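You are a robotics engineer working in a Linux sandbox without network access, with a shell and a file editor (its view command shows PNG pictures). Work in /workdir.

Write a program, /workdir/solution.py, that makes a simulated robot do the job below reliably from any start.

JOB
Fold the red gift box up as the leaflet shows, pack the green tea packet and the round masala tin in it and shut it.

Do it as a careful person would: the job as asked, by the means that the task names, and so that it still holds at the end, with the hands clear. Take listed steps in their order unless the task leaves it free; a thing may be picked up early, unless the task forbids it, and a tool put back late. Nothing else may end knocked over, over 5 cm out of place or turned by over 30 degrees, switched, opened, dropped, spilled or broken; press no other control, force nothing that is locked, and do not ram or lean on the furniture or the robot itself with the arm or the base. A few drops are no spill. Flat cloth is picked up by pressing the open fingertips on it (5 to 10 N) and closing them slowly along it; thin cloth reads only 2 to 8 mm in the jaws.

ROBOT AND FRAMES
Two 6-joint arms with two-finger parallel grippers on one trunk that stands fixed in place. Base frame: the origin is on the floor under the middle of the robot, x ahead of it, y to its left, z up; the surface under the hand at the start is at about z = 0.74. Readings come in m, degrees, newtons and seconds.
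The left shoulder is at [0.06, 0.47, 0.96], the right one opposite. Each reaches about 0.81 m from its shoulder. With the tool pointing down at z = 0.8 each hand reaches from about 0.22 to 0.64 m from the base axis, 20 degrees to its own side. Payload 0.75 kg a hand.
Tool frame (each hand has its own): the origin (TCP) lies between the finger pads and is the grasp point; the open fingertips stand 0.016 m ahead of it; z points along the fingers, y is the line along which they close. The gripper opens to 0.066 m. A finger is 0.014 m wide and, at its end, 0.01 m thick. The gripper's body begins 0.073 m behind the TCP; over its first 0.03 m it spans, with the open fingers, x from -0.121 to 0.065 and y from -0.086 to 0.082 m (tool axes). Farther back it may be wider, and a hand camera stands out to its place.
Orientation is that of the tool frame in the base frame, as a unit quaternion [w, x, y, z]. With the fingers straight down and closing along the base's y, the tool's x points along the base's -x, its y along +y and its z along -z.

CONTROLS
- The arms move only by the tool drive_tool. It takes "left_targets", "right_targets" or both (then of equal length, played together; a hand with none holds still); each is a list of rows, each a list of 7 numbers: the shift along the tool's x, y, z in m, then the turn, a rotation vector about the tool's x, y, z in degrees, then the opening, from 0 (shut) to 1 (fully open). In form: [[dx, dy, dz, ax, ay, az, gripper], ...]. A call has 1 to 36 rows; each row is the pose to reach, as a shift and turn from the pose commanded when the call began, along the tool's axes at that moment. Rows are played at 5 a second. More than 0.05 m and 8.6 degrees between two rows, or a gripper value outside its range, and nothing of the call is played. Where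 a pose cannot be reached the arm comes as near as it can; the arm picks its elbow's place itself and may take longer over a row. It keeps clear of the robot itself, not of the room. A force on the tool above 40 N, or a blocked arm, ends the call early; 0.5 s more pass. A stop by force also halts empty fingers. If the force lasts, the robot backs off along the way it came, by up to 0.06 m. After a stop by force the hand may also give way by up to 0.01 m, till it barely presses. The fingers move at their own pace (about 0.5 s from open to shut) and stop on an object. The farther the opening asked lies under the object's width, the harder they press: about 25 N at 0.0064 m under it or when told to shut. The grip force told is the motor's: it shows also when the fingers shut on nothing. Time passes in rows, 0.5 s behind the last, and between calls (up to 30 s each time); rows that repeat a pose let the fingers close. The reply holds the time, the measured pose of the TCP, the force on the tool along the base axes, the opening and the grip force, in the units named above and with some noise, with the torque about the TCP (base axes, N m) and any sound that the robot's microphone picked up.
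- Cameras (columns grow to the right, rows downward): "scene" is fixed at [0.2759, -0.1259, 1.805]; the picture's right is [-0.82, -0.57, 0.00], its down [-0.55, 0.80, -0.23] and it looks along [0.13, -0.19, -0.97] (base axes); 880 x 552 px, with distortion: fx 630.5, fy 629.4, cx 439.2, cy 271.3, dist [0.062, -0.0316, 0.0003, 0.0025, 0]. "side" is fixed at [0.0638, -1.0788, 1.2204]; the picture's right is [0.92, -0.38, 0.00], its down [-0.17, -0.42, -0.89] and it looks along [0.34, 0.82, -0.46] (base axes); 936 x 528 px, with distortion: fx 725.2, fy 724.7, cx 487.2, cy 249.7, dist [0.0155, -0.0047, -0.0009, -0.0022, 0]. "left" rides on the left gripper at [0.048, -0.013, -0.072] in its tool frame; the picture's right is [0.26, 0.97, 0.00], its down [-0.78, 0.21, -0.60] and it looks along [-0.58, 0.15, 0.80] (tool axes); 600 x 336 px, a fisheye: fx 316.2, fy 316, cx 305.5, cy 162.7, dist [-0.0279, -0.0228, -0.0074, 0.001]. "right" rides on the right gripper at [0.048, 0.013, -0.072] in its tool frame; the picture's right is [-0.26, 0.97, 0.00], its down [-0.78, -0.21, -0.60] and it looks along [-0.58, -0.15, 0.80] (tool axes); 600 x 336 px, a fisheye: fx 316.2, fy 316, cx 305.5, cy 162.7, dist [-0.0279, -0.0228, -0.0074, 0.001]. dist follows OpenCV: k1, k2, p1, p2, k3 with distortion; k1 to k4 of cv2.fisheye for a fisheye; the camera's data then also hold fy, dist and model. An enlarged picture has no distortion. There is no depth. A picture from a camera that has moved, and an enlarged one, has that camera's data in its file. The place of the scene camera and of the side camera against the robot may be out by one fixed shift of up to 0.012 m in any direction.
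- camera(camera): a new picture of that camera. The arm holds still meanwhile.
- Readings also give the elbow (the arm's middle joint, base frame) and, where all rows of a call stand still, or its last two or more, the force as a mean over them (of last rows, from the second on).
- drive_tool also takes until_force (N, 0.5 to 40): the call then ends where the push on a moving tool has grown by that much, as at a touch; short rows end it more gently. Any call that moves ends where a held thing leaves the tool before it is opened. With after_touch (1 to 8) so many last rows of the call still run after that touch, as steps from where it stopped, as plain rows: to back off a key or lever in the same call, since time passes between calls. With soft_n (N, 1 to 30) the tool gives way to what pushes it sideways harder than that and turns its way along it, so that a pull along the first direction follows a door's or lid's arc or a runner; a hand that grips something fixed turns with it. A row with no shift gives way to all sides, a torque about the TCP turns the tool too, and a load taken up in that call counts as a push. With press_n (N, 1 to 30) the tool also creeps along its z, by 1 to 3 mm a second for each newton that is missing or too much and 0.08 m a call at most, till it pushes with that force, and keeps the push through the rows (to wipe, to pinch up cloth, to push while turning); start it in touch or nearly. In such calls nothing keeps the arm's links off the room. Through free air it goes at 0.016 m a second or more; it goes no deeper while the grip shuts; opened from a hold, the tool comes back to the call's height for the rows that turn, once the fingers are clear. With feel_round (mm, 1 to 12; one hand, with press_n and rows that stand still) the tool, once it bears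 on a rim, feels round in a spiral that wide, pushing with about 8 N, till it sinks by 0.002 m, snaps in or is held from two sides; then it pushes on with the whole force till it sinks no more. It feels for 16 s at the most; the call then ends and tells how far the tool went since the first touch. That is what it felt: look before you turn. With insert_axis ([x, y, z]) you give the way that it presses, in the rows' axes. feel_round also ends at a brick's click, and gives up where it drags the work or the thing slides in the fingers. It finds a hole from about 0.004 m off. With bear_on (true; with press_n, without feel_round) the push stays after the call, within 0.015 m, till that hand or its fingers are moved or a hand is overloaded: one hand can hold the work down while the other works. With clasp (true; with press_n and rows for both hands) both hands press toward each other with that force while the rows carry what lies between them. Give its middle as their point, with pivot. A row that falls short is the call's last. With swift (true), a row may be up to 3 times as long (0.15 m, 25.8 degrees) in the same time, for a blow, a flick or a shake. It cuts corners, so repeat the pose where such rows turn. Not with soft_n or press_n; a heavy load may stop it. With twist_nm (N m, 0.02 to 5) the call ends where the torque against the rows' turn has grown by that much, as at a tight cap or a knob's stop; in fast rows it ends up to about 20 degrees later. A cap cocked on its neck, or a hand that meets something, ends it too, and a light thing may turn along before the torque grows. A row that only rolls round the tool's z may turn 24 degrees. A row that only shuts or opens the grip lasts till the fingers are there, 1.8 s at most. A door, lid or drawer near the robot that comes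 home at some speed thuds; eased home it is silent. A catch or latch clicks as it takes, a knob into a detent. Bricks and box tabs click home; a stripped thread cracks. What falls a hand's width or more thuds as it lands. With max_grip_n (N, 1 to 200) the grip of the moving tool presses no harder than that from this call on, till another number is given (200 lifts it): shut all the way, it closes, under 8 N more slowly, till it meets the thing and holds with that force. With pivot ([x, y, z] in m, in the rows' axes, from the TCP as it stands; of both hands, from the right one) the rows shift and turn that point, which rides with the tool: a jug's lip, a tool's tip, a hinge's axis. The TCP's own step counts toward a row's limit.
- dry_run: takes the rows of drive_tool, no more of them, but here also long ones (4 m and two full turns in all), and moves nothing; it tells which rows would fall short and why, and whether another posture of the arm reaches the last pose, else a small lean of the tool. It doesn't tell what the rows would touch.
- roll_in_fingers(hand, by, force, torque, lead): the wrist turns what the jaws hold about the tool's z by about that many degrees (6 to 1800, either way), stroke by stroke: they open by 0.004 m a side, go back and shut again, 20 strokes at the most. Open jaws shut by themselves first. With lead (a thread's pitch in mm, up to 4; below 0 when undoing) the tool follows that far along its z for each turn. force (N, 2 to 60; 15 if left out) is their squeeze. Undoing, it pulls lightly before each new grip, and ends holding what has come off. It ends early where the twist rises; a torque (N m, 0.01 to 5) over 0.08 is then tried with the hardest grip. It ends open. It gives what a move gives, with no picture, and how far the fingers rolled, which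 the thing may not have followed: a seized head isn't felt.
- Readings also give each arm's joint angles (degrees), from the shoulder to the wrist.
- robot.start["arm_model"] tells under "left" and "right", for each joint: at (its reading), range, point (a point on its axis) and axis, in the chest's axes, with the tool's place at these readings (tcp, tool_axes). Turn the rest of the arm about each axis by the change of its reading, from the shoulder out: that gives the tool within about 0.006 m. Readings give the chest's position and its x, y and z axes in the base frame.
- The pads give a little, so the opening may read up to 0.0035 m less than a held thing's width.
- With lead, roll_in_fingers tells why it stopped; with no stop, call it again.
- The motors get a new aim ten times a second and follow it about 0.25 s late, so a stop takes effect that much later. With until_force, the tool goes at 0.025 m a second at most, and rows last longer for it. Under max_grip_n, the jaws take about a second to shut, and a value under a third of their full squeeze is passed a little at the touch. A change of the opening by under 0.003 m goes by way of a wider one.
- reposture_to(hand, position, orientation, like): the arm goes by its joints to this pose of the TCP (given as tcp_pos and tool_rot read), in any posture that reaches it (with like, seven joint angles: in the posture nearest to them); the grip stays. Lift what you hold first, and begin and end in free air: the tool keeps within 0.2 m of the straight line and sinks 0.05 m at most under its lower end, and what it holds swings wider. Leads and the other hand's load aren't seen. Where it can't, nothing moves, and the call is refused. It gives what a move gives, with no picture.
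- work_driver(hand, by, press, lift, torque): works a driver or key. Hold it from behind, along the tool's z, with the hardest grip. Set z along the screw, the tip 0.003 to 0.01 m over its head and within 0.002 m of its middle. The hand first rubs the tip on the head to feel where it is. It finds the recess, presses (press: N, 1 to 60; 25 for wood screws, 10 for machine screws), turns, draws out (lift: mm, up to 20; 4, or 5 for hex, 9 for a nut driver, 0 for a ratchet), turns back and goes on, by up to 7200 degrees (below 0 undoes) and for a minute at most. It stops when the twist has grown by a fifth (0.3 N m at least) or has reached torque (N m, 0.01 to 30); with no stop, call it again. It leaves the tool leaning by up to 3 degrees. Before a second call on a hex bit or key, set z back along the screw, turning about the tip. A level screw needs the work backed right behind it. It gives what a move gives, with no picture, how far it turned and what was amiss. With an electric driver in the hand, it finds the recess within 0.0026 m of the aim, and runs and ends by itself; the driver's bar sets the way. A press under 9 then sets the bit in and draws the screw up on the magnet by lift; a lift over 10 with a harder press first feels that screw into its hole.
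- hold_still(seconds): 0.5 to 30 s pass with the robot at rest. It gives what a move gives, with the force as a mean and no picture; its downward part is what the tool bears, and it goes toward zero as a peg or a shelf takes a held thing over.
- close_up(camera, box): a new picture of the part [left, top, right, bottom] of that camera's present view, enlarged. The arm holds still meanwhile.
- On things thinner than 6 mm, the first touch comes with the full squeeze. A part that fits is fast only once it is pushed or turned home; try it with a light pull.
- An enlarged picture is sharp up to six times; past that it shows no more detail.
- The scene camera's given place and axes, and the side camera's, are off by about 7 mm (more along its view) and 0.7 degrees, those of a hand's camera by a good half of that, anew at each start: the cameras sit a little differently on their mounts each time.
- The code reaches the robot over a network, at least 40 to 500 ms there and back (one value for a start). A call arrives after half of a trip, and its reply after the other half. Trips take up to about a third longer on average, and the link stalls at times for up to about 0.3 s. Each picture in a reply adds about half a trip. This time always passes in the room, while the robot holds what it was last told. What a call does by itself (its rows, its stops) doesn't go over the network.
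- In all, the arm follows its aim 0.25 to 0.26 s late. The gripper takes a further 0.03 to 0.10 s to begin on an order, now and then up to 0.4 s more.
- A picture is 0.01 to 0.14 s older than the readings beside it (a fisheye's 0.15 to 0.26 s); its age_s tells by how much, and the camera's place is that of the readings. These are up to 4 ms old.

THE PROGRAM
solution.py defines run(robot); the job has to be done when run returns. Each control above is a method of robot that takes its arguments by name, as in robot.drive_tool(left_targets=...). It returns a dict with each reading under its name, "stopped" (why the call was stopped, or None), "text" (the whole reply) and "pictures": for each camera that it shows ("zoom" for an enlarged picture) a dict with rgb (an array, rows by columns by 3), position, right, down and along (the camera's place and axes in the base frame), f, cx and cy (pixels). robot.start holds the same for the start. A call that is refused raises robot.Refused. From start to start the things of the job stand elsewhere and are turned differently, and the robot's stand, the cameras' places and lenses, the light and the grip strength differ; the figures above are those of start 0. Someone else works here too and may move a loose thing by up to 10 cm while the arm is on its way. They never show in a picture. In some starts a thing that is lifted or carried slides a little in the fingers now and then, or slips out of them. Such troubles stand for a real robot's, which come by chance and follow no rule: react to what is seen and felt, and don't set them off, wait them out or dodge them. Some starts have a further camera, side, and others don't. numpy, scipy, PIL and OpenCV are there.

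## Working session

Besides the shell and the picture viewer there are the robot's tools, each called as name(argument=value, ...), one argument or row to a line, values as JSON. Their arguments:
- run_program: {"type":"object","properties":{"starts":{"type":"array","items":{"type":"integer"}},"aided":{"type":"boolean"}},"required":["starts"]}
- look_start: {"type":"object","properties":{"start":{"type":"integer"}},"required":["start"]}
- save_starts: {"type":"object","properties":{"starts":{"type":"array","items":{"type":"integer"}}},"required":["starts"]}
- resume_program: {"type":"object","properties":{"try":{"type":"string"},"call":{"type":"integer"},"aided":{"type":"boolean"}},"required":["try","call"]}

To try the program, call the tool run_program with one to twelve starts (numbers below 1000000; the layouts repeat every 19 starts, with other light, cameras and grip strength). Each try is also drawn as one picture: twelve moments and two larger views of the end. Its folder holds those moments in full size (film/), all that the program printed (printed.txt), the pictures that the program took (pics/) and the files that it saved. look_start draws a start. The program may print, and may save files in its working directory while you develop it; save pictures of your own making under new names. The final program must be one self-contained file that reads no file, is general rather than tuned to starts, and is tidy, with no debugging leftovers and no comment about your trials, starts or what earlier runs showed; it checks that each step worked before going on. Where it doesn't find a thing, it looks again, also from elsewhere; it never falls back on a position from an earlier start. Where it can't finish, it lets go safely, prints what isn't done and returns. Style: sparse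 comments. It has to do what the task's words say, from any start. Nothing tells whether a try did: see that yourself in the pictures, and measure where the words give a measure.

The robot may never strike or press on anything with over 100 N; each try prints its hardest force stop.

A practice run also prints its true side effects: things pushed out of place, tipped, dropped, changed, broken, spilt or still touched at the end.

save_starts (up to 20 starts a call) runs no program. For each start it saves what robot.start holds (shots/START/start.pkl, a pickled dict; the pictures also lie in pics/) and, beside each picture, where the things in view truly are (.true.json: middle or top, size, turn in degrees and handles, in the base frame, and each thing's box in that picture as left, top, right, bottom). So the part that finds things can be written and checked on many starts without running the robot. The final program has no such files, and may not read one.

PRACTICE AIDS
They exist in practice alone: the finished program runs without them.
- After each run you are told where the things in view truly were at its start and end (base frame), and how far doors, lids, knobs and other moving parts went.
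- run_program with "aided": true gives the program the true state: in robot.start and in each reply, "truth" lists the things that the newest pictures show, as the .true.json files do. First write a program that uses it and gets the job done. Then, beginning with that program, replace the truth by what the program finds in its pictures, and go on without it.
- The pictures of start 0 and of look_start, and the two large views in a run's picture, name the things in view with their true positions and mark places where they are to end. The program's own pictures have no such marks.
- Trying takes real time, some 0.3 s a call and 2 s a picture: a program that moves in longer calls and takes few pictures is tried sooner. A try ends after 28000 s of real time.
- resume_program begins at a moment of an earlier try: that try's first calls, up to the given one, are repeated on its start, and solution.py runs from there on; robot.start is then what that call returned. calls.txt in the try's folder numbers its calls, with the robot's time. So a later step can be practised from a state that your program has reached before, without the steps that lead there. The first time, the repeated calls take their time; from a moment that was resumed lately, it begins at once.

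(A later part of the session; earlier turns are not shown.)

```bash
cd /workdir && ls && cat src/a_motion.py src/b_shapes.py
```

```text
an1.py
an2.py
an3.py
an4.py
e1.py
e10.py
e11.py
e12.py
e13.py
e14.py
e15.py
e16.py
e17.py
e18.py
e19.py
e2.py
e20.py
e21.py
e22.py
e23.py
e24.py
e25.py
e26.py
e27.py
e28.py
e29.py
e3.py
e30.py
e31.py
e32.py
e33.py
e34.py
e35.py
e36.py
e37.py
e38.py
e39.py
e4.py
e40.py
e41.py
e42.py
e43.py
e44.py
e5.py
e6.py
e7.py
e8.py
e9.py
fits.pkl
kin.py
lg.sh
lib0.py
loc.py
log.txt
mk.sh
montage.py
pics
rect.py
runs
shots
solution.py
src
start0
t1.py
t2.py
t3.py
t4.py
t5.py
t6.py
t7.py
t8.py
v
vis.py
import re

import cv2
import numpy as np
from scipy.ndimage import map_coordinates
from scipy.optimize import least_squares
from scipy.spatial.transform import Rotation as Rot

X, Y, Z = np.eye(3)
DOWN = np.diag([-1.0, 1.0, -1.0])
HANDS = ("left", "right")
JOINTS = [0, 1, 3, 4, 5, 6]
TIP = 0.016
OPEN = 0.066
CROOK = np.arctan2(0.0596, 0.3)
STIFF = np.array([50.0, 280.0, 240.0, 30.0, 40.0, 12.0])
PLAY = np.radians([0.3, 0.23, 0.3, 0.19, 0.15, 0.28])
LOADED_PLAY = np.radians([0, 0.055, 0.03, 0, 0, 0])
SAG = np.radians([0, 0.13, 0.13, 0.67, 0.33, 0])


class Trouble(Exception):
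    pass


def unit(v):
    v = np.asarray(v, float)
    return v / np.linalg.norm(v)


def spin(axis, angle):
    x, y, z = axis
    K = np.array([[0, -z, y], [z, 0, -x], [-y, x, 0]])
    return np.eye(3) + np.sin(angle) * K + (1 - np.cos(angle)) * K @ K


def rot(axis, degrees):
    return spin(unit(axis), np.radians(degrees))


def exp(v):
    n = np.linalg.norm(v)
    return spin(np.asarray(v) / n, n) if n > 1e-12 else np.eye(3)


def log(R):
    v = np.array([R[2, 1] - R[1, 2], R[0, 2] - R[2, 0], R[1, 0] - R[0, 1]]) / 2
    s, c = np.linalg.norm(v), (np.trace(R) - 1) / 2
    if c < -0.9:
        return Rot.from_matrix(R).as_rotvec()
    return v * (np.arctan2(s, c) / s) if s > 1e-12 else v


def frame(z, y):
    z = unit(z)
    y = unit(np.asarray(y, float) - z * (np.asarray(y, float) @ z))
    return np.c_[np.cross(y, z), y, z]


def about(axis, angle):
    c, s = np.cos(angle), np.sin(angle)
    i, j = (axis + 1) % 3, (axis + 2) % 3
    R = np.zeros(np.shape(angle) + (3, 3))
    R[..., axis, axis], R[..., i, i], R[..., j, j], R[..., j, i], R[..., i, j] = 1, c, c, s, -s
    return R


def wrap(angle):
    return (angle + np.pi) % (2 * np.pi) - np.pi


class Arm:
    """Kinematics of one arm. Poses are those of the point between the fingertips."""

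    def __init__(self, start, hand):
        m = start["arm_model"][hand]
        self.hand = hand
        P = np.array(m["point"])[JOINTS] @ np.array(start["chest axes"]) + start["chest position"]
        self.shoulder = P[1]
        self.upper, self.fore = np.linalg.norm(P[2] - P[1]), np.linalg.norm(P[4] - P[2])
        self.reach = np.linalg.norm(np.array(m["tcp"]) - m["point"][5]) + TIP
        self.sign = np.where([1, 0, 0, 1, 0, 1], np.sign(m["axis"][0][2]), 1)
        self.limits = np.radians(m["range"])[JOINTS] + np.radians([1.0, -1.0])
        self.offset = np.zeros(6)
        self.bias = np.zeros(6)
        self.read(start)
        self.sync()
        self.grip = self.width

    def links(self, q):
        R, p, P, A = np.eye(3), self.shoulder, [], []
        bones = (0 * Z, self.upper * (np.sin(CROOK) * X + np.cos(CROOK) * Z), self.fore * Z, 0 * Z, 0 * Z, self.reach * Z)
        for axis, angle, bone in zip((2, 1, 1, 2, 1, 2), q, bones):
            R = R @ about(axis, angle)
            P.append(p)
            A.append(R[:, axis])
            p = p + R @ bone
        return p, R, np.array(P), np.array(A)

    def fk(self, q):
        return self.links(q)[:2]

    def ik(self, p, R, flip=False):
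        """Joint angles for any number of poses, and how far each lies inside the arm's range (radians)."""
        w = p - self.reach * R[..., 2] - self.shoulder
        r, a, b = np.hypot(w[..., 0], w[..., 1]), self.upper, self.fore
        c = (r * r + w[..., 2] ** 2 - a * a - b * b) / (2 * a * b)
        bend = np.arccos(np.clip(c, -1, 1))
        yaw = np.arctan2(w[..., 1], w[..., 0])
        lift = np.arctan2(r, w[..., 2]) - np.arctan2(b * np.sin(bend), a + b * np.cos(bend))
        M = about(1, -lift - bend) @ about(2, -yaw) @ R
        s = np.where(flip, -1, 1)
        q = np.stack([yaw, lift - CROOK, bend + CROOK, np.arctan2(s * M[..., 1, 2], s * M[..., 0, 2]),
                      s * np.arccos(np.clip(M[..., 2, 2], -1, 1)), np.arctan2(s * M[..., 2, 1], -s * M[..., 2, 0])], -1)
        room = np.minimum(q - self.limits[:, 0], self.limits[:, 1] - q).min(-1)
        return q, np.minimum(room, (0.97 - c) * 2)

    def nearest(self, p, R, q):
        both, room = self.ik(np.array([p, p]), np.array([R, R]), np.array([False, True]))
        k = np.abs(both - q).sum(1).argmin()
        return both[k], room[k]

    def read(self, reply):
        h = self.hand
        w, x, y, z = reply[h + "_tool_rot"]
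        R = Rot.from_quat([x, y, z, w]).as_matrix()
        self.told = (np.array(reply[h + "_tcp_pos"]) + TIP * R[:, 2], R)
        q = np.radians(reply[h + "_joint angles"])[JOINTS] * self.sign
        fine = self.nearest(*self.told, q)[0]
        self.q = fine if np.abs(fine - q).max() < 0.02 else q
        self.width = reply[h + "_grip_width"]
        self.squeeze = reply[h + "_grip_force"]
        self.force = np.array(reply[h + "_ft_force"])

    def sync(self, cmd=None):
        self.cmd = cmd or self.told
        self.aim = self.q + self.offset
        self.way = np.zeros(6)
        self.push = np.zeros(3)

    def pose(self):
        return self.fk(self.q + self.offset)

    def goal(self):
        return self.fk(self.aim)

    def plan(self, points, step, turn):
        """Joint rows along straight lines through (place, orientation, opening, push) points."""
        (p0, R0), g0, f0, q, rows = self.goal(), self.grip, self.push, self.aim, []
        for point in points:
            p, R, g, f = (*point, None, None, None)[:4]
            f = f0 if f is None else np.asarray(f, float)
            p = p0 if p is None else np.asarray(p, float)
            R = R0 if R is None else R
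            g = g0 if g is None else g
            r = log(R0.T @ R)
            n = int(np.ceil(max(np.linalg.norm(p - p0) / step, np.degrees(np.linalg.norm(r)) / turn, 1) - 1e-3))
            for t in np.arange(1, n + 1) / n:
                last, (q, room) = q, self.nearest(p0 + (p - p0) * t, R0 @ exp(r * t), q)
                if room < -0.01 or np.abs(q - last).max() > 1:
                    raise Trouble("the %s hand can't reach %s" % (self.hand, np.round(p0 + (p - p0) * t, 3)))
                rows.append((q, g0 + (g - g0) * t, f0 + (f - f0) * t))
            p0, R0, g0, f0 = p, R, g, f
        return rows

    def lead(self, q):
        """The command that brings the joints to q against their friction."""
        self.way = np.clip(self.way + (q - self.aim) / np.radians(0.04), -1, 1)
        self.aim = q
        p, R, P, axes = self.links(q)
        give = np.cross(axes, p - P) @ self.push / STIFF
        masses = (((P[1] + P[2]) / 2, 2), (P[2] + 0.55 * (P[4] - P[2]), 4), (P[4] + R @ [-0.012, 0, 0.075], 6))
        load = sum(-9.81 * np.cross(axes, c - P)[:, 2] * (np.arange(6) < n) for c, n in masses)
        return self.fk(q - self.offset + self.bias + (PLAY + LOADED_PLAY * np.abs(load)) * self.way - SAG * load + give)


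class Body:
    def __init__(self, robot):
        self.robot = robot
        self.arm = {h: Arm(robot.start, h) for h in HANDS}
        self.reply = robot.start

    def move(self, step=0.035, turn=6.5, limit=None, **points):
        return self.play({h: self.arm[h].plan(p, step, turn) for h, p in points.items()}, limit)

    def commands(self, rows):
        """The poses to command for joint rows of one hand or both, in steps that the robot takes."""
        last = {h: (*self.arm[h].cmd, self.arm[h].grip) for h in rows}
        for i in range(max(map(len, rows.values()))):
            new, n = {}, 1
            for h in rows:
                arm = self.arm[h]
                q, grip, arm.push = rows[h][min(i, len(rows[h]) - 1)]
                # The jaws make a change of under 3 mm by way of a wider opening.
                if abs(grip - arm.grip) > 0.0031:
                    arm.grip = grip if grip > 0.0031 else 0.0
                p, R = arm.lead(q)
                turn = log(last[h][1].T @ R)
                new[h] = p, turn
                n = max(n, np.linalg.norm(p - last[h][0]) / 0.045, np.degrees(np.linalg.norm(turn)) / 8.2)
            n = int(np.ceil(n))
            for t in np.arange(1, n + 1) / n:
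                row = {h: (last[h][0] + (p - last[h][0]) * t, last[h][1] @ exp(turn * t), self.arm[h].grip) for h, (p, turn) in new.items()}
                yield row
            last = row

    def send(self, todo, limit):
        """Plays as many commands as fit in one call, and tells how many."""
        args, base = {h + "_targets": [] for h in todo[0]}, {h: self.arm[h].cmd for h in todo[0]}
        for n, row in enumerate(todo[:36], 1):
            for h, (p, R, grip) in row.items():
                p0, R0 = base[h]
                self.arm[h].cmd = p, R
                shift = R0.T @ (p - TIP * R[:, 2] - p0 + TIP * R0[:, 2])
                args[h + "_targets"].append([*map(float, shift), *map(float, np.degrees(log(R0.T @ R))), float(np.clip(grip / OPEN, 0, 1))])
            if max(np.linalg.norm(targets[-1][3:6]) for targets in args.values()) > 100:
                break
        self.take(self.robot.drive_tool(**args, **({"max_grip_n": limit} if limit else {})))
        return n

    def play(self, rows, limit=None):
        todo = list(self.commands(rows))
        self.heard, self.slipped = "", False
        while todo:
            others = {h: (*arm.cmd, arm.grip) for h, arm in self.arm.items() if h not in rows}
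            n, stop = self.send(todo, limit), self.reply["stopped"]
            self.heard += "".join(re.findall(r"heard:.*", self.reply["text"]))
            if "heard:" in self.reply["text"]:
                note("  HEARD", self.reply["clock"], re.findall(r"heard:.*", self.reply["text"]))
            short = [h for h in rows if h + " hand out of reach" in self.reply["text"]]
            if stop:
                note("  STOP", stop[:90])
                for arm in self.arm.values():
                    arm.cmd = arm.told
                if others:
                    self.send([others], None)
            if stop and "left the tool" in stop:
                n, self.slipped = int(re.search(r"row (\d+)", stop).group(1)), True
                todo = todo[min(n, len(todo) - 1):]
                continue
            if stop or short:
                note("  HALT", short)
                for h in rows:
                    self.arm[h].sync()
                raise Trouble("a hand was stopped" if stop else "a hand fell short of its aim")
            todo = todo[n:]

    def repose(self, hand, q):
        arm = self.arm[hand]
        p, R = arm.fk(q - arm.offset)
        x, y, z, w = Rot.from_matrix(R).as_quat()
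        like = np.insert(np.degrees((q - arm.offset) * arm.sign), 2, 0)
        self.take(self.robot.reposture_to(hand=hand, position=(p - TIP * R[:, 2]).tolist(), orientation=[w, x, y, z], like=like.tolist()))
        arm.sync((p, R))
        arm.aim = q

    def take(self, reply):
        self.reply = reply
        for arm in self.arm.values():
            arm.read(reply)

    def settle(self, *hands, tol=0.0008, tries=3):
        """Work the last millimetres off; only for hands that are in free air."""
        for _ in range(tries):
            rows = {}
            for h in hands:
                arm = self.arm[h]
                (p, R), (a, A) = arm.pose(), arm.goal()
                if np.linalg.norm(p - a) < tol and np.linalg.norm(log(R @ A.T)) < tol / 0.15:
                    continue
                e = arm.aim - arm.q - arm.offset
                big = np.abs(e) > np.radians(0.03)
                onward = big & (e * arm.way > 0) & (np.abs(arm.way) > 0.9)
                arm.bias = np.clip(arm.bias + np.where(onward, e, 0), -0.03, 0.03)
                arm.way = np.where(big, np.sign(e), arm.way)
                rows[h] = [(arm.aim, arm.grip, arm.push)]
            if not rows:
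                break
            self.play(rows)


def V(*values):
    return np.array(values, float)


def sind(degrees):
    return np.sin(np.radians(degrees))


def cosd(degrees):
    return np.cos(np.radians(degrees))


def aimed(z, x):
    z = unit(z)
    return frame(z, np.cross(z, x))


def both_halves(half):
    return half + [(-x, y) for x, y in reversed(half) if x]


def blank():
    """Panels of the blank in mm, x to the right and y toward the lid: parent, a point of the crease, way out, outline."""
    ear = [(83.3, 58), (132, 58), (135.2, 62), (135.2, 96), (111, 110.5), (83.3, 112)]
    wing = [(77.7, 116), (86, 117), (95, 121.5), (102, 127), (116.7, 143.5), (127.5, 162), (127.5, 200.5), (77.7, 219.5)]
    panels = {
        "base": (None, (0, 0), (0, 0), both_halves([(86, -56), (86, 56)])),
        "front": ("base", (0, -56), (0, -1), both_halves([(0, -103.5), (5, -105), (8.7, -108.5), (10, -113.5), (83.3, -113.5), (83.3, -56)])),
        "back": ("base", (0, 56), (0, 1), both_halves([(83.3, 56), (83.3, 114)])),
        "lid": ("back", (0, 114), (0, 1), both_halves([(77.7, 114), (77.7, 223)])),
        "tuck": ("lid", (0, 223), (0, 1), both_halves([(73.5, 223), (73.5, 255), (72, 263), (67.5, 270), (60, 274.3), (52, 275.5)])),
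    }
    for s in (1, -1):
        for name, parent, at, outline in (
            ("front ear", "front", 83.3, [(x, -y) for x, y in ear]),
            ("back ear", "back", 83.3, ear),
            ("wing", "lid", 77.7, wing),
            ("outer", "base", 86, [(86, -56), (143.9, -56), (143.9, 56), (86, 56)]),
            ("rim", ("outer", s), 143.9, [(143.9, -53.5), (148.7, -53.5), (148.7, 53.5), (143.9, 53.5)]),
            ("inner", ("rim", s), 148.7, [(148.7, -53.3), (205.3, -50.5), (205.3, 50.5), (148.7, 53.3)]),
        ):
            panels[name, s] = (parent, (s * at, 0), (s, 0), [(s * x, y) for x, y in outline])
    return panels


PANELS = blank()


def unfold(angles):
    """For each panel the turn and shift that take it from the flat blank to its place."""
    placed = {}
    for name, (parent, at, out, _) in PANELS.items():
        R, t = placed.get(parent, (np.eye(3), np.zeros(3)))
        S = rot(np.cross(V(*out, 0), Z), angles[name]) if angles.get(name) else np.eye(3)
        placed[name] = R @ S, t + R @ (V(*at, 1) - S @ V(*at, 1))
    return placed


def strew(outline, gap):
    outline = np.array(outline, np.float32)
    rim = [a + (b - a) * t for a, b in zip(outline, np.roll(outline, -1, 0)) for t in np.arange(0, 1, gap / np.linalg.norm(b - a))]
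    low, high = outline.min(0), outline.max(0)
    grid = [(x, y) for x in np.arange(low[0], high[0], 1.5 * gap) for y in np.arange(low[1], high[1], 1.5 * gap)]
    return np.insert(np.array(rim + [g for g in grid if cv2.pointPolygonTest(outline, g, True) > gap / 2]), 2, 1, 1)


DOTS = {name: strew(panel[3], 8) for name, panel in PANELS.items()}


def gripper(opening):
    """The gripper as blocks in mm (low corner, high corner), from the point between the fingertips."""
    h = opening / 2
    return V([(-7, h, -32), (7, h + 10, 0)], [(-7, -h - 10, -32), (7, -h, 0)],
             [(-19, h, -89), (15, h + 23, -32)], [(-19, -h - 23, -89), (15, -h, -32)],
             [(-22, -86, -119), (22, 86, -89)], [(22, -25, -110), (65, 25, -80)],
             [(-121, -25, -135), (-22, 25, -89)], [(-45, -40, -240), (40, 40, -119)])


def gap_to(blocks, points):
    d = np.maximum(blocks[:, None, 0] - points, points - blocks[:, None, 1])
    return np.linalg.norm(np.maximum(d, 0), axis=-1) + np.minimum(d.max(-1), 0)


def corners(blocks):
    return np.array([[b[i, 0], b[j, 1], b[k, 2]] for b in blocks for i in (0, 1) for j in (0, 1) for k in (0, 1)])
```

```bash
cd /workdir && cat src/z_dev.py; cat mk.sh lg.sh
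```

```text
import time, pickle
np.set_printoptions(precision=4,suppress=True,linewidth=200)
LOG=open('log.txt','a')
def note(*a): print(*a,file=LOG,flush=True)
def show(b,h,tag=''):
    a=b.arm[h]; (p,R),(g,G)=a.pose(),a.goal()
    note(tag,h[0],'t',b.reply.get('clock'),'p',p,'e',np.round((p-g)*1000,1),np.round(np.degrees(log(R@G.T)),1),'F',a.force,'w %.1f %.0fN'%(a.width*1000,a.squeeze),*re.findall(r'.*(?:click|thud|sound|heard).*',b.reply['text']))
def angles(r):
    T={t['name'].replace('red gift box','').strip():t for t in r['truth']}
    s=' '.join(''.join(w[0] for w in n.split())+'=%.0f'%t['now'] for n,t in sorted(T.items()) if 'now' in t and abs(t['now'])>2)
    if '' in T: s+=' box %s yaw %s tilt %s'%(T['']['centre'],T['']['yaw'],T['']['tilt'])
    return s
def thing(r,n): return [t for t in r['truth'] if t['name']==n][0]
def boxframe(r):
    t=thing(r,'red gift box'); return np.array(t['centre'])-[0,0,0.001],rot(Z,t['yaw'])
CAMS={}
def zoom(robot,cam,p,half):
    if cam not in CAMS: CAMS[cam]=robot.start['pictures'][cam] if cam in robot.start.get('pictures',{}) else robot.camera(camera=cam)['pictures'][cam]
    c=CAMS[cam]
    d=np.array(p)-c['position']; z=d@c['along']; u=c['cx']+c['f']*(d@c['right'])/z; v=c['cy']+c['f']*(d@c['down'])/z
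    H,W=c['rgb'].shape[:2]; a=min(half*c['f']/z,W/2); b=a*H/W
    u=np.clip(u,a,W-a); v=np.clip(v,b,H-b)
    return robot.close_up(camera=cam,box=[int(u-a),int(v-b),int(u+a),int(v+b)])
class Dev:
    def __init__(s,robot,sync=('right','left')):
        s.robot=robot; s.b=Body(robot); s.r=s.b.arm['right']; s.l=s.b.arm['left']
        s.r.offset=np.radians([-0.1,-0.4,0.2,1.2,-0.7,-2.3]); s.l.offset=np.radians([0.1,1.2,-1.2,-1.9,1.6,-2.0])*s.l.sign; s.r.sync(); s.l.sync()
        s.T={}; s.upd(robot.start)
        for h in sync: s.b.repose(h,s.b.arm[h].aim)
    def upd(s,r=None):
        r=r or s.b.reply
        for t in r['truth']: s.T[t['name'].replace('red gift box','').strip()]=t
        if any(t['name']=='red gift box' for t in r['truth']): s.c,s.B=boxframe(r)
    def ang(s,n): return s.T[n]['now'] if n in s.T else 0
    def W(s,x,y,z): return s.c+s.B@np.array([x,y,z])/1000
    def look(s,tag,at=(0,0,40),half=0.2,cam='side'):
        r=zoom(s.robot,cam,s.W(*at),half); s.upd(r); note(tag,angles(r))
    def sh(s,tag,h='right'):
        a=s.b.arm[h]; note(tag,'t',s.b.reply['clock'],'e',np.round((a.pose()[0]-a.goal()[0])*1000,1),'F',a.force,'w %.1f %.0fN'%(a.width*1000,a.squeeze),angles(s.b.reply),*re.findall(r'.*(?:click|thud|sound|heard).*',s.b.reply['text']))
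    def pin(s,p,way,g=0.0,tilt=40,N=14,h='left'):
        way=unit(way); z=way*np.sin(np.radians(tilt))-Z*np.cos(np.radians(tilt)); R=frame(z,np.cross(Z,way)); a=s.b.arm[h]
        p=p+Z*0.007*np.sin(np.radians(tilt))
        s.b.move(**{h:[(p+0.1*Z-0.03*way,R,g,0*Z),(p+0.025*Z,R)]}); f0=a.force[2]
        for k in range(12):
            s.b.move(**{h:[(p+(0.012-0.004*k)*Z,R)]},step=0.005)
            e=(a.pose()[0]-a.goal()[0])[2]
            if a.force[2]>N: break
        s.sh('pin k=%d'%k,h)
    def unpin(s,h='left',back=0.1):
        p,R=s.b.arm[h].goal(); s.b.move(**{h:[(p+0.03*Z,R,None,0*Z)]},step=0.015); s.b.move(**{h:[(p+0.08*Z-back*R[:,2],R)]})

def world(d,pts,h='right',pose=None):
    c,B=pose or (d.c,d.B); fix=V(0.0025,0,0) if h=='right' else 0*X
    out=[]
    for pt in pts:
        p,R,g,N=(*pt,None,None)[:4]
        out.append((c+fix+B@p/1000,B@R,None if g is None else g/1000,None if N is None else (-N*Z if np.isscalar(N) else B@N)))
    return out
def go(d,pts,h='right',**k): return d.b.move(**{h:world(d,pts,h)},**k)
def travel(d,pt,h='right',flip=False,high=0.9):
    a=d.b.arm[h]; p,R,g,_=world(d,[pt],h)[0]; p0,R0=a.goal(); g=a.grip if g is None else g
    def raised(p,R,f):
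        for z in np.arange(max(high,p[2]),p[2]-.011,-.01):
            t=V(p[0],p[1],max(z,p[2])); q,room=a.ik(t,R,f)
            if room>0.03 or z<p[2]+.001: return t,q
        raise Trouble('no way up %s'%p)
    f0=a.aim[4]<0; a.bias*=.3
    t0,q0=raised(p0,R0,f0); t1,q1=raised(p,R,flip)
    rows=a.plan([(t0,R0,None,0*Z)],.04,7)
    if f0!=flip:
        d.b.play({h:rows}); d.b.repose(h,q1); rows=[]
    else:
        ts=np.linspace(0,1,60); L=[a.fk(q0+(q1-q0)*t) for t in ts]
        n=int(np.ceil(59*max(max(np.linalg.norm(u[0]-v[0])/.04,np.degrees(np.linalg.norm(log(u[1].T@v[1])))/7) for u,v in zip(L,L[1:]))))
        rows+=[(q0+(q1-q0)*t,g,0*Z) for t in np.arange(1,n+1)/n]
        d.b.play({h:rows},200)
    d.b.move(**{h:[(p,R,g,0*Z)]},limit=200)
def p1(d,o,u,xdir,L,phi0,phi1,N=24,P=8,h='right',high=0.84,hold=0,most=46):
    b=d.b; a=b.arm[h]; ax=np.cross(u,Z); R0=aimed(-Z,xdir); R0=frame(-Z,u*np.sign(R0[:,1]@u))
    dd=min(9,(66-L*cosd(phi0))/2+1)
    def at(lam,w,N,g=None,up=0):
        S=rot(ax,lam)
        return (o-u*(dd+10)+S@u*(w/2+10)+up*Z,S@R0,w if g is None else g,N)
    flat=phi0<4; pose=d.c,d.B
    lam=-2.3 if flat else 2
    travel(d,at(lam,66,0,up=45),h,high=high); go(d,[at(lam,66,0,up=8)],h,step=.02); b.settle(h); d.sh('settled %s'%np.degrees(a.bias).round(2),h)
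    go(d,[at(lam,66,0,up=2),at(lam,66,N/3,up=1),at(lam,66,N,up=1),at(lam,66,N,up=1)],h,step=0.004); out=[]
    T=lambda: np.dot(b.reply[h+'_wrist_torque'],d.B@ax)
    if flat:
        out.append('%.2f'%T())
        while lam<1 and T()>0.55:
            lam+=0.25; go(d,[at(lam,66,N,up=1)],h); out.append('%.2f'%T())
        gap=66-L-dd; dd-=gap-1
        w=66-gap+1
    else: w=L*cosd(phi0)+dd
    go(d,[at(lam,w,N,w-9,up=1)]*5,h,limit=P); d.sh('closed %s'%out,h)
    dd=a.width*1000+.5-L*cosd(phi0) if not flat else dd
    E=lambda f: np.array([dd+10+L*cosd(f),L*sind(f)-1])
    s=E(phi0)@[-sind(lam),cosd(lam)]; rows=[]
    for f in np.linspace(phi0,phi1,int((phi1-phi0)/5)+2)[1:]:
        e=E(f); n=np.linalg.norm(e); lam=np.degrees(np.arctan2(e[1],e[0])-np.arcsin(s/n)); w=np.sqrt(n*n-s*s)-10
        rows.append(at(lam,w,N*.7,max(w-10,0)))
        if lam>most: break
    go(d,rows,h); d.sh('lean %.0f w %.0f'%(lam,w),h)
    if hold: b.take(d.robot.hold_still(seconds=hold)); d.sh('held',h)
    go(d,[at(lam,w,5),at(lam,(w+66)/2,5),at(lam,66,5),at(lam,66,0,up=5),at(lam,66,0,up=10)],h,limit=200)
    p,R=a.goal(); b.move(**{h:[(p-0.04*R[:,2],R)]},step=0.02); d.sh('away',h); d.upd()
def front(x,r,phi,g,N=0,sg=1,lam=None,off=0):
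    t=V(0,-cosd(phi),sind(phi)); z=-t if lam is None else -V(0,-cosd(lam),sind(lam))
    return (V(x,-56,1)+r*t+off*np.cross(X,z),aimed(z,sg*X),g,N)
def slide(d,c1,yaw1,pt,h='right',lift=1.5):
    y0=np.degrees(np.arctan2(d.B[1,0],d.B[0,0])); c0=d.c; c1=V(*c1,c0[2]); n=int(max(abs(yaw1-y0)/5,np.linalg.norm(c1-c0)/.015))+2
    d.b.move(**{h:[world(d,[pt],h,(c0+(c1-c0)*t+lift*Z/1000,rot(Z,y0+(yaw1-y0)*t)))[0] for t in np.linspace(0,1,n)]})
    d.c,d.B=c1,rot(Z,yaw1)

def pin(d,p,way,tilt=40,N=12,g=66,h='left'):
    way=unit(way); z=way*sind(tilt)-Z*cosd(tilt); R=aimed(z,-Z); p=V(*p)+Z*7*sind(tilt)
    travel(d,(p-40*z+10*Z,R,g,0),h,high=.88); go(d,[(p+8*Z,R)],h); d.b.settle(h,tol=.0015)
    go(d,[(p,R,g,0),(p,R,g,N/2),(p,R,g,N),(p,R,g,N)],h,step=.004); d.sh('pinned',h); d.upd()
def unpin(d,h='left'):
    p,R=d.b.arm[h].goal(); d.b.move(**{h:[(p,R,None,0*Z),(p+0.015*Z,R),(p+0.04*Z-0.08*R[:,2],R)]})
def earpose(s,end,eps,zc,az,tilt,phi,r=42,back=0):
    t=V(0,end*cosd(phi),sind(phi)); m=V(0,-end*sind(phi),cosd(phi)); e=cosd(eps)*X*s+sind(eps)*m; n=sind(eps)*X*s-cosd(eps)*m
    z=-V(s*sind(tilt)*cosd(az),sind(tilt)*sind(az),cosd(tilt)); R=aimed(z,-Z)
    C=np.array([[x,y,0] for x in(-7,7) for y in (-10,10)])@R.T
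    return (V(83.3*s,56*end,1)+r*e+zc*t+n*(1-(C@n).min())-back*z,R,0,0)
def ear(d,s,end,flip=True,top=145,first=True):
    az,tilt=(-15,54) if end>0 else (0,52)
    P=lambda eps,zc,phi=80,back=0: earpose(s,end,eps,zc,az,tilt,phi,back=back)
    travel(d,P(-16,25,75,45),flip=flip,high=.9 if first else .7); d.b.settle('right',tol=.002); go(d,[P(-16,25,75)],step=.02); d.sh('behind')
    for e,z in ((20,25),(55,22),(90,20),(120,17),(top,15)):
        go(d,[P(e-17,z),P(e,z)],step=.008); d.sh(e)
    d.look('bent',(60,0,30),.2,cam='scene')
    d.b.take(d.robot.hold_still(seconds=6)); d.sh('held')
    go(d,[P(e,z) for e,z in ((125,17),(105,19),(85,20),(60,22))]+[P(60,22,back=70)],step=.015); d.sh('free')
def rollpose(s,o,bend,g,h=8,y=-12,bx=None):
    e=lambda a: V(cosd(a),sind(a)); psi=o+bend
    c=V(86,1)+57.9*e(o)+4.8*e(o+max(bend*.28,bend-100)); n=e(psi-90)
    if psi<=90: q=c+56.6*e(psi)+n+V(10,-h)
    elif psi<=180: q=c+(56.6-h)*e(psi)+n+V(10,0)
    else: q=c+(46.6-h)*e(psi)+n
    if bx is not None: g=min(bx-q[0],66)
    return (V(s*(q[0]+g/2),y,q[1]),aimed(-Z,Y),g,0)
def pinchear(s,end,eps,phi,g,t0=30,e0=36,up=0,N=0,sg=1):
    t=V(0,end*cosd(phi),sind(phi)); m=V(0,-end*sind(phi),cosd(phi)); e=cosd(eps)*X*s+sind(eps)*m
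    return (V(83.3*s,56*end,1)+e0*e+(t0+up)*t,aimed(-t,sg*e),g,N)
def repin(d,h='left',N=14): d.b.move(**{h:[(None,None,None,-N/2*Z),(None,None,None,-N*Z),(None,None,None,-N*Z)]})
def rimpin(d,s,N=12,tilt=52,y=-5,g=44):
    z=V(-s*sind(tilt),0,-cosd(tilt)); R=aimed(z,-Z); p=V(s*87,y,60)+8*z+7*V(-s*cosd(tilt),0,sind(tilt))
    travel(d,(p-30*z+15*Z,R,g,0),'left',high=.9); go(d,[(p+8*Z,R)],'left'); d.b.settle('left',tol=.0015)
    go(d,[(p,R,g,0),(p,R,g,N/2),(p,R,g,N),(p,R,g,N)],'left',step=.004); d.sh('pinned','left'); d.upd()
def wingpose(s,w,g,tilt=65,z=118,e=38,back=0,up=-1,yA=None):
    d=V(-s*sind(tilt),0,-cosd(tilt)); n=V(s*sind(w),cosd(w),0)
    c=V(s*(77.7+e*cosd(w)+7*cosd(tilt)),56-e*sind(w),z)+n*(1+5*abs(cosd(w)))
    if yA is not None: g=yA-c[1]-5
    return (c+(5+g/2)*Y-back*d,aimed(d,up*Z),g,0)
def holdfront(d,s,tilt=50,x=27,z=41,N=10,end=-1,h='left'):
    w=V(-s*sind(tilt),0,-cosd(tilt)); R=aimed(w,-Z); p=V(s*x,end*57,z)
    travel(d,(p+40*Z,R,30,0),h,high=.9); d.b.settle(h,tol=.0015); go(d,[(p,R,30,0)],h,step=.012)
    go(d,[(p,R,g,0) for g in (15,0,0,0,0)]+[(p,R,0,N/2),(p,R,0,N),(p,R,0,N)],h); d.sh('holding',h); d.upd()
def letfront(d,h='left'):
    p,R=d.b.arm[h].goal(); d.b.move(**{h:[(p,R,0,0*Z),(p,R,.015),(p,R,.03),(p,R,.03),(p+0.045*Z,R),(p+0.07*Z-0.06*R[:,2],R)]})
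def liftleft(d):
    a=d.l; p,R=a.pose(); up=R.T@Z
    d.b.take(d.robot.drive_tool(left_targets=[[*map(float,up*t),0,0,0,a.width/OPEN] for t in (.01,.02,.03,.04,.05,.06,.07)])); a.sync(); d.b.repose('left',a.aim)
def lidframe(lid,bw=90):
    u=V(0,cosd(bw),sind(bw)); l=V(0,cosd(bw+lid),sind(bw+lid)); return V(0,56,1)+58*u+109*l, bw+lid
def dirn(a): return V(0,cosd(a),sind(a))
def tuckpinch(th,g,lid=0,r=30,x=0,back=0,N=0,sx=-1):
    c,a=lidframe(lid); t=dirn(a+th)
    return (c+x*X+(r+back)*t,aimed(-t,sx*X),g,-N*dirn(a))
def vgrip(lid,th,r=27,lean=0,gap=1,x=0,back=0,sx=-1):
    """tool axis leans by lean from the lid's plane, so that it points over the crease; B's inner corner on the tuck at r"""
    c,a=lidframe(lid); w=-dirn(a-lean); m=dirn(a-lean+90)
    B=c+r*dirn(a+th)+dirn(a+th-90)
    if lean>0:
        n=dirn(a-90); g=(gap+1-(B-c)@n)/(-m@n)
    else: g=(B-c)@m+1+gap
    return (B-m*g/2+x*X-back*w,aimed(w,sx*X),g,0)
cat src/[a-y]_*.py src/z_dev.py $1 > solution.py
R=$(ls -d runs/* | tail -1); date; cut -c1-${1:-170} $R/log.txt; tail -n 8 $R/printed.txt
```

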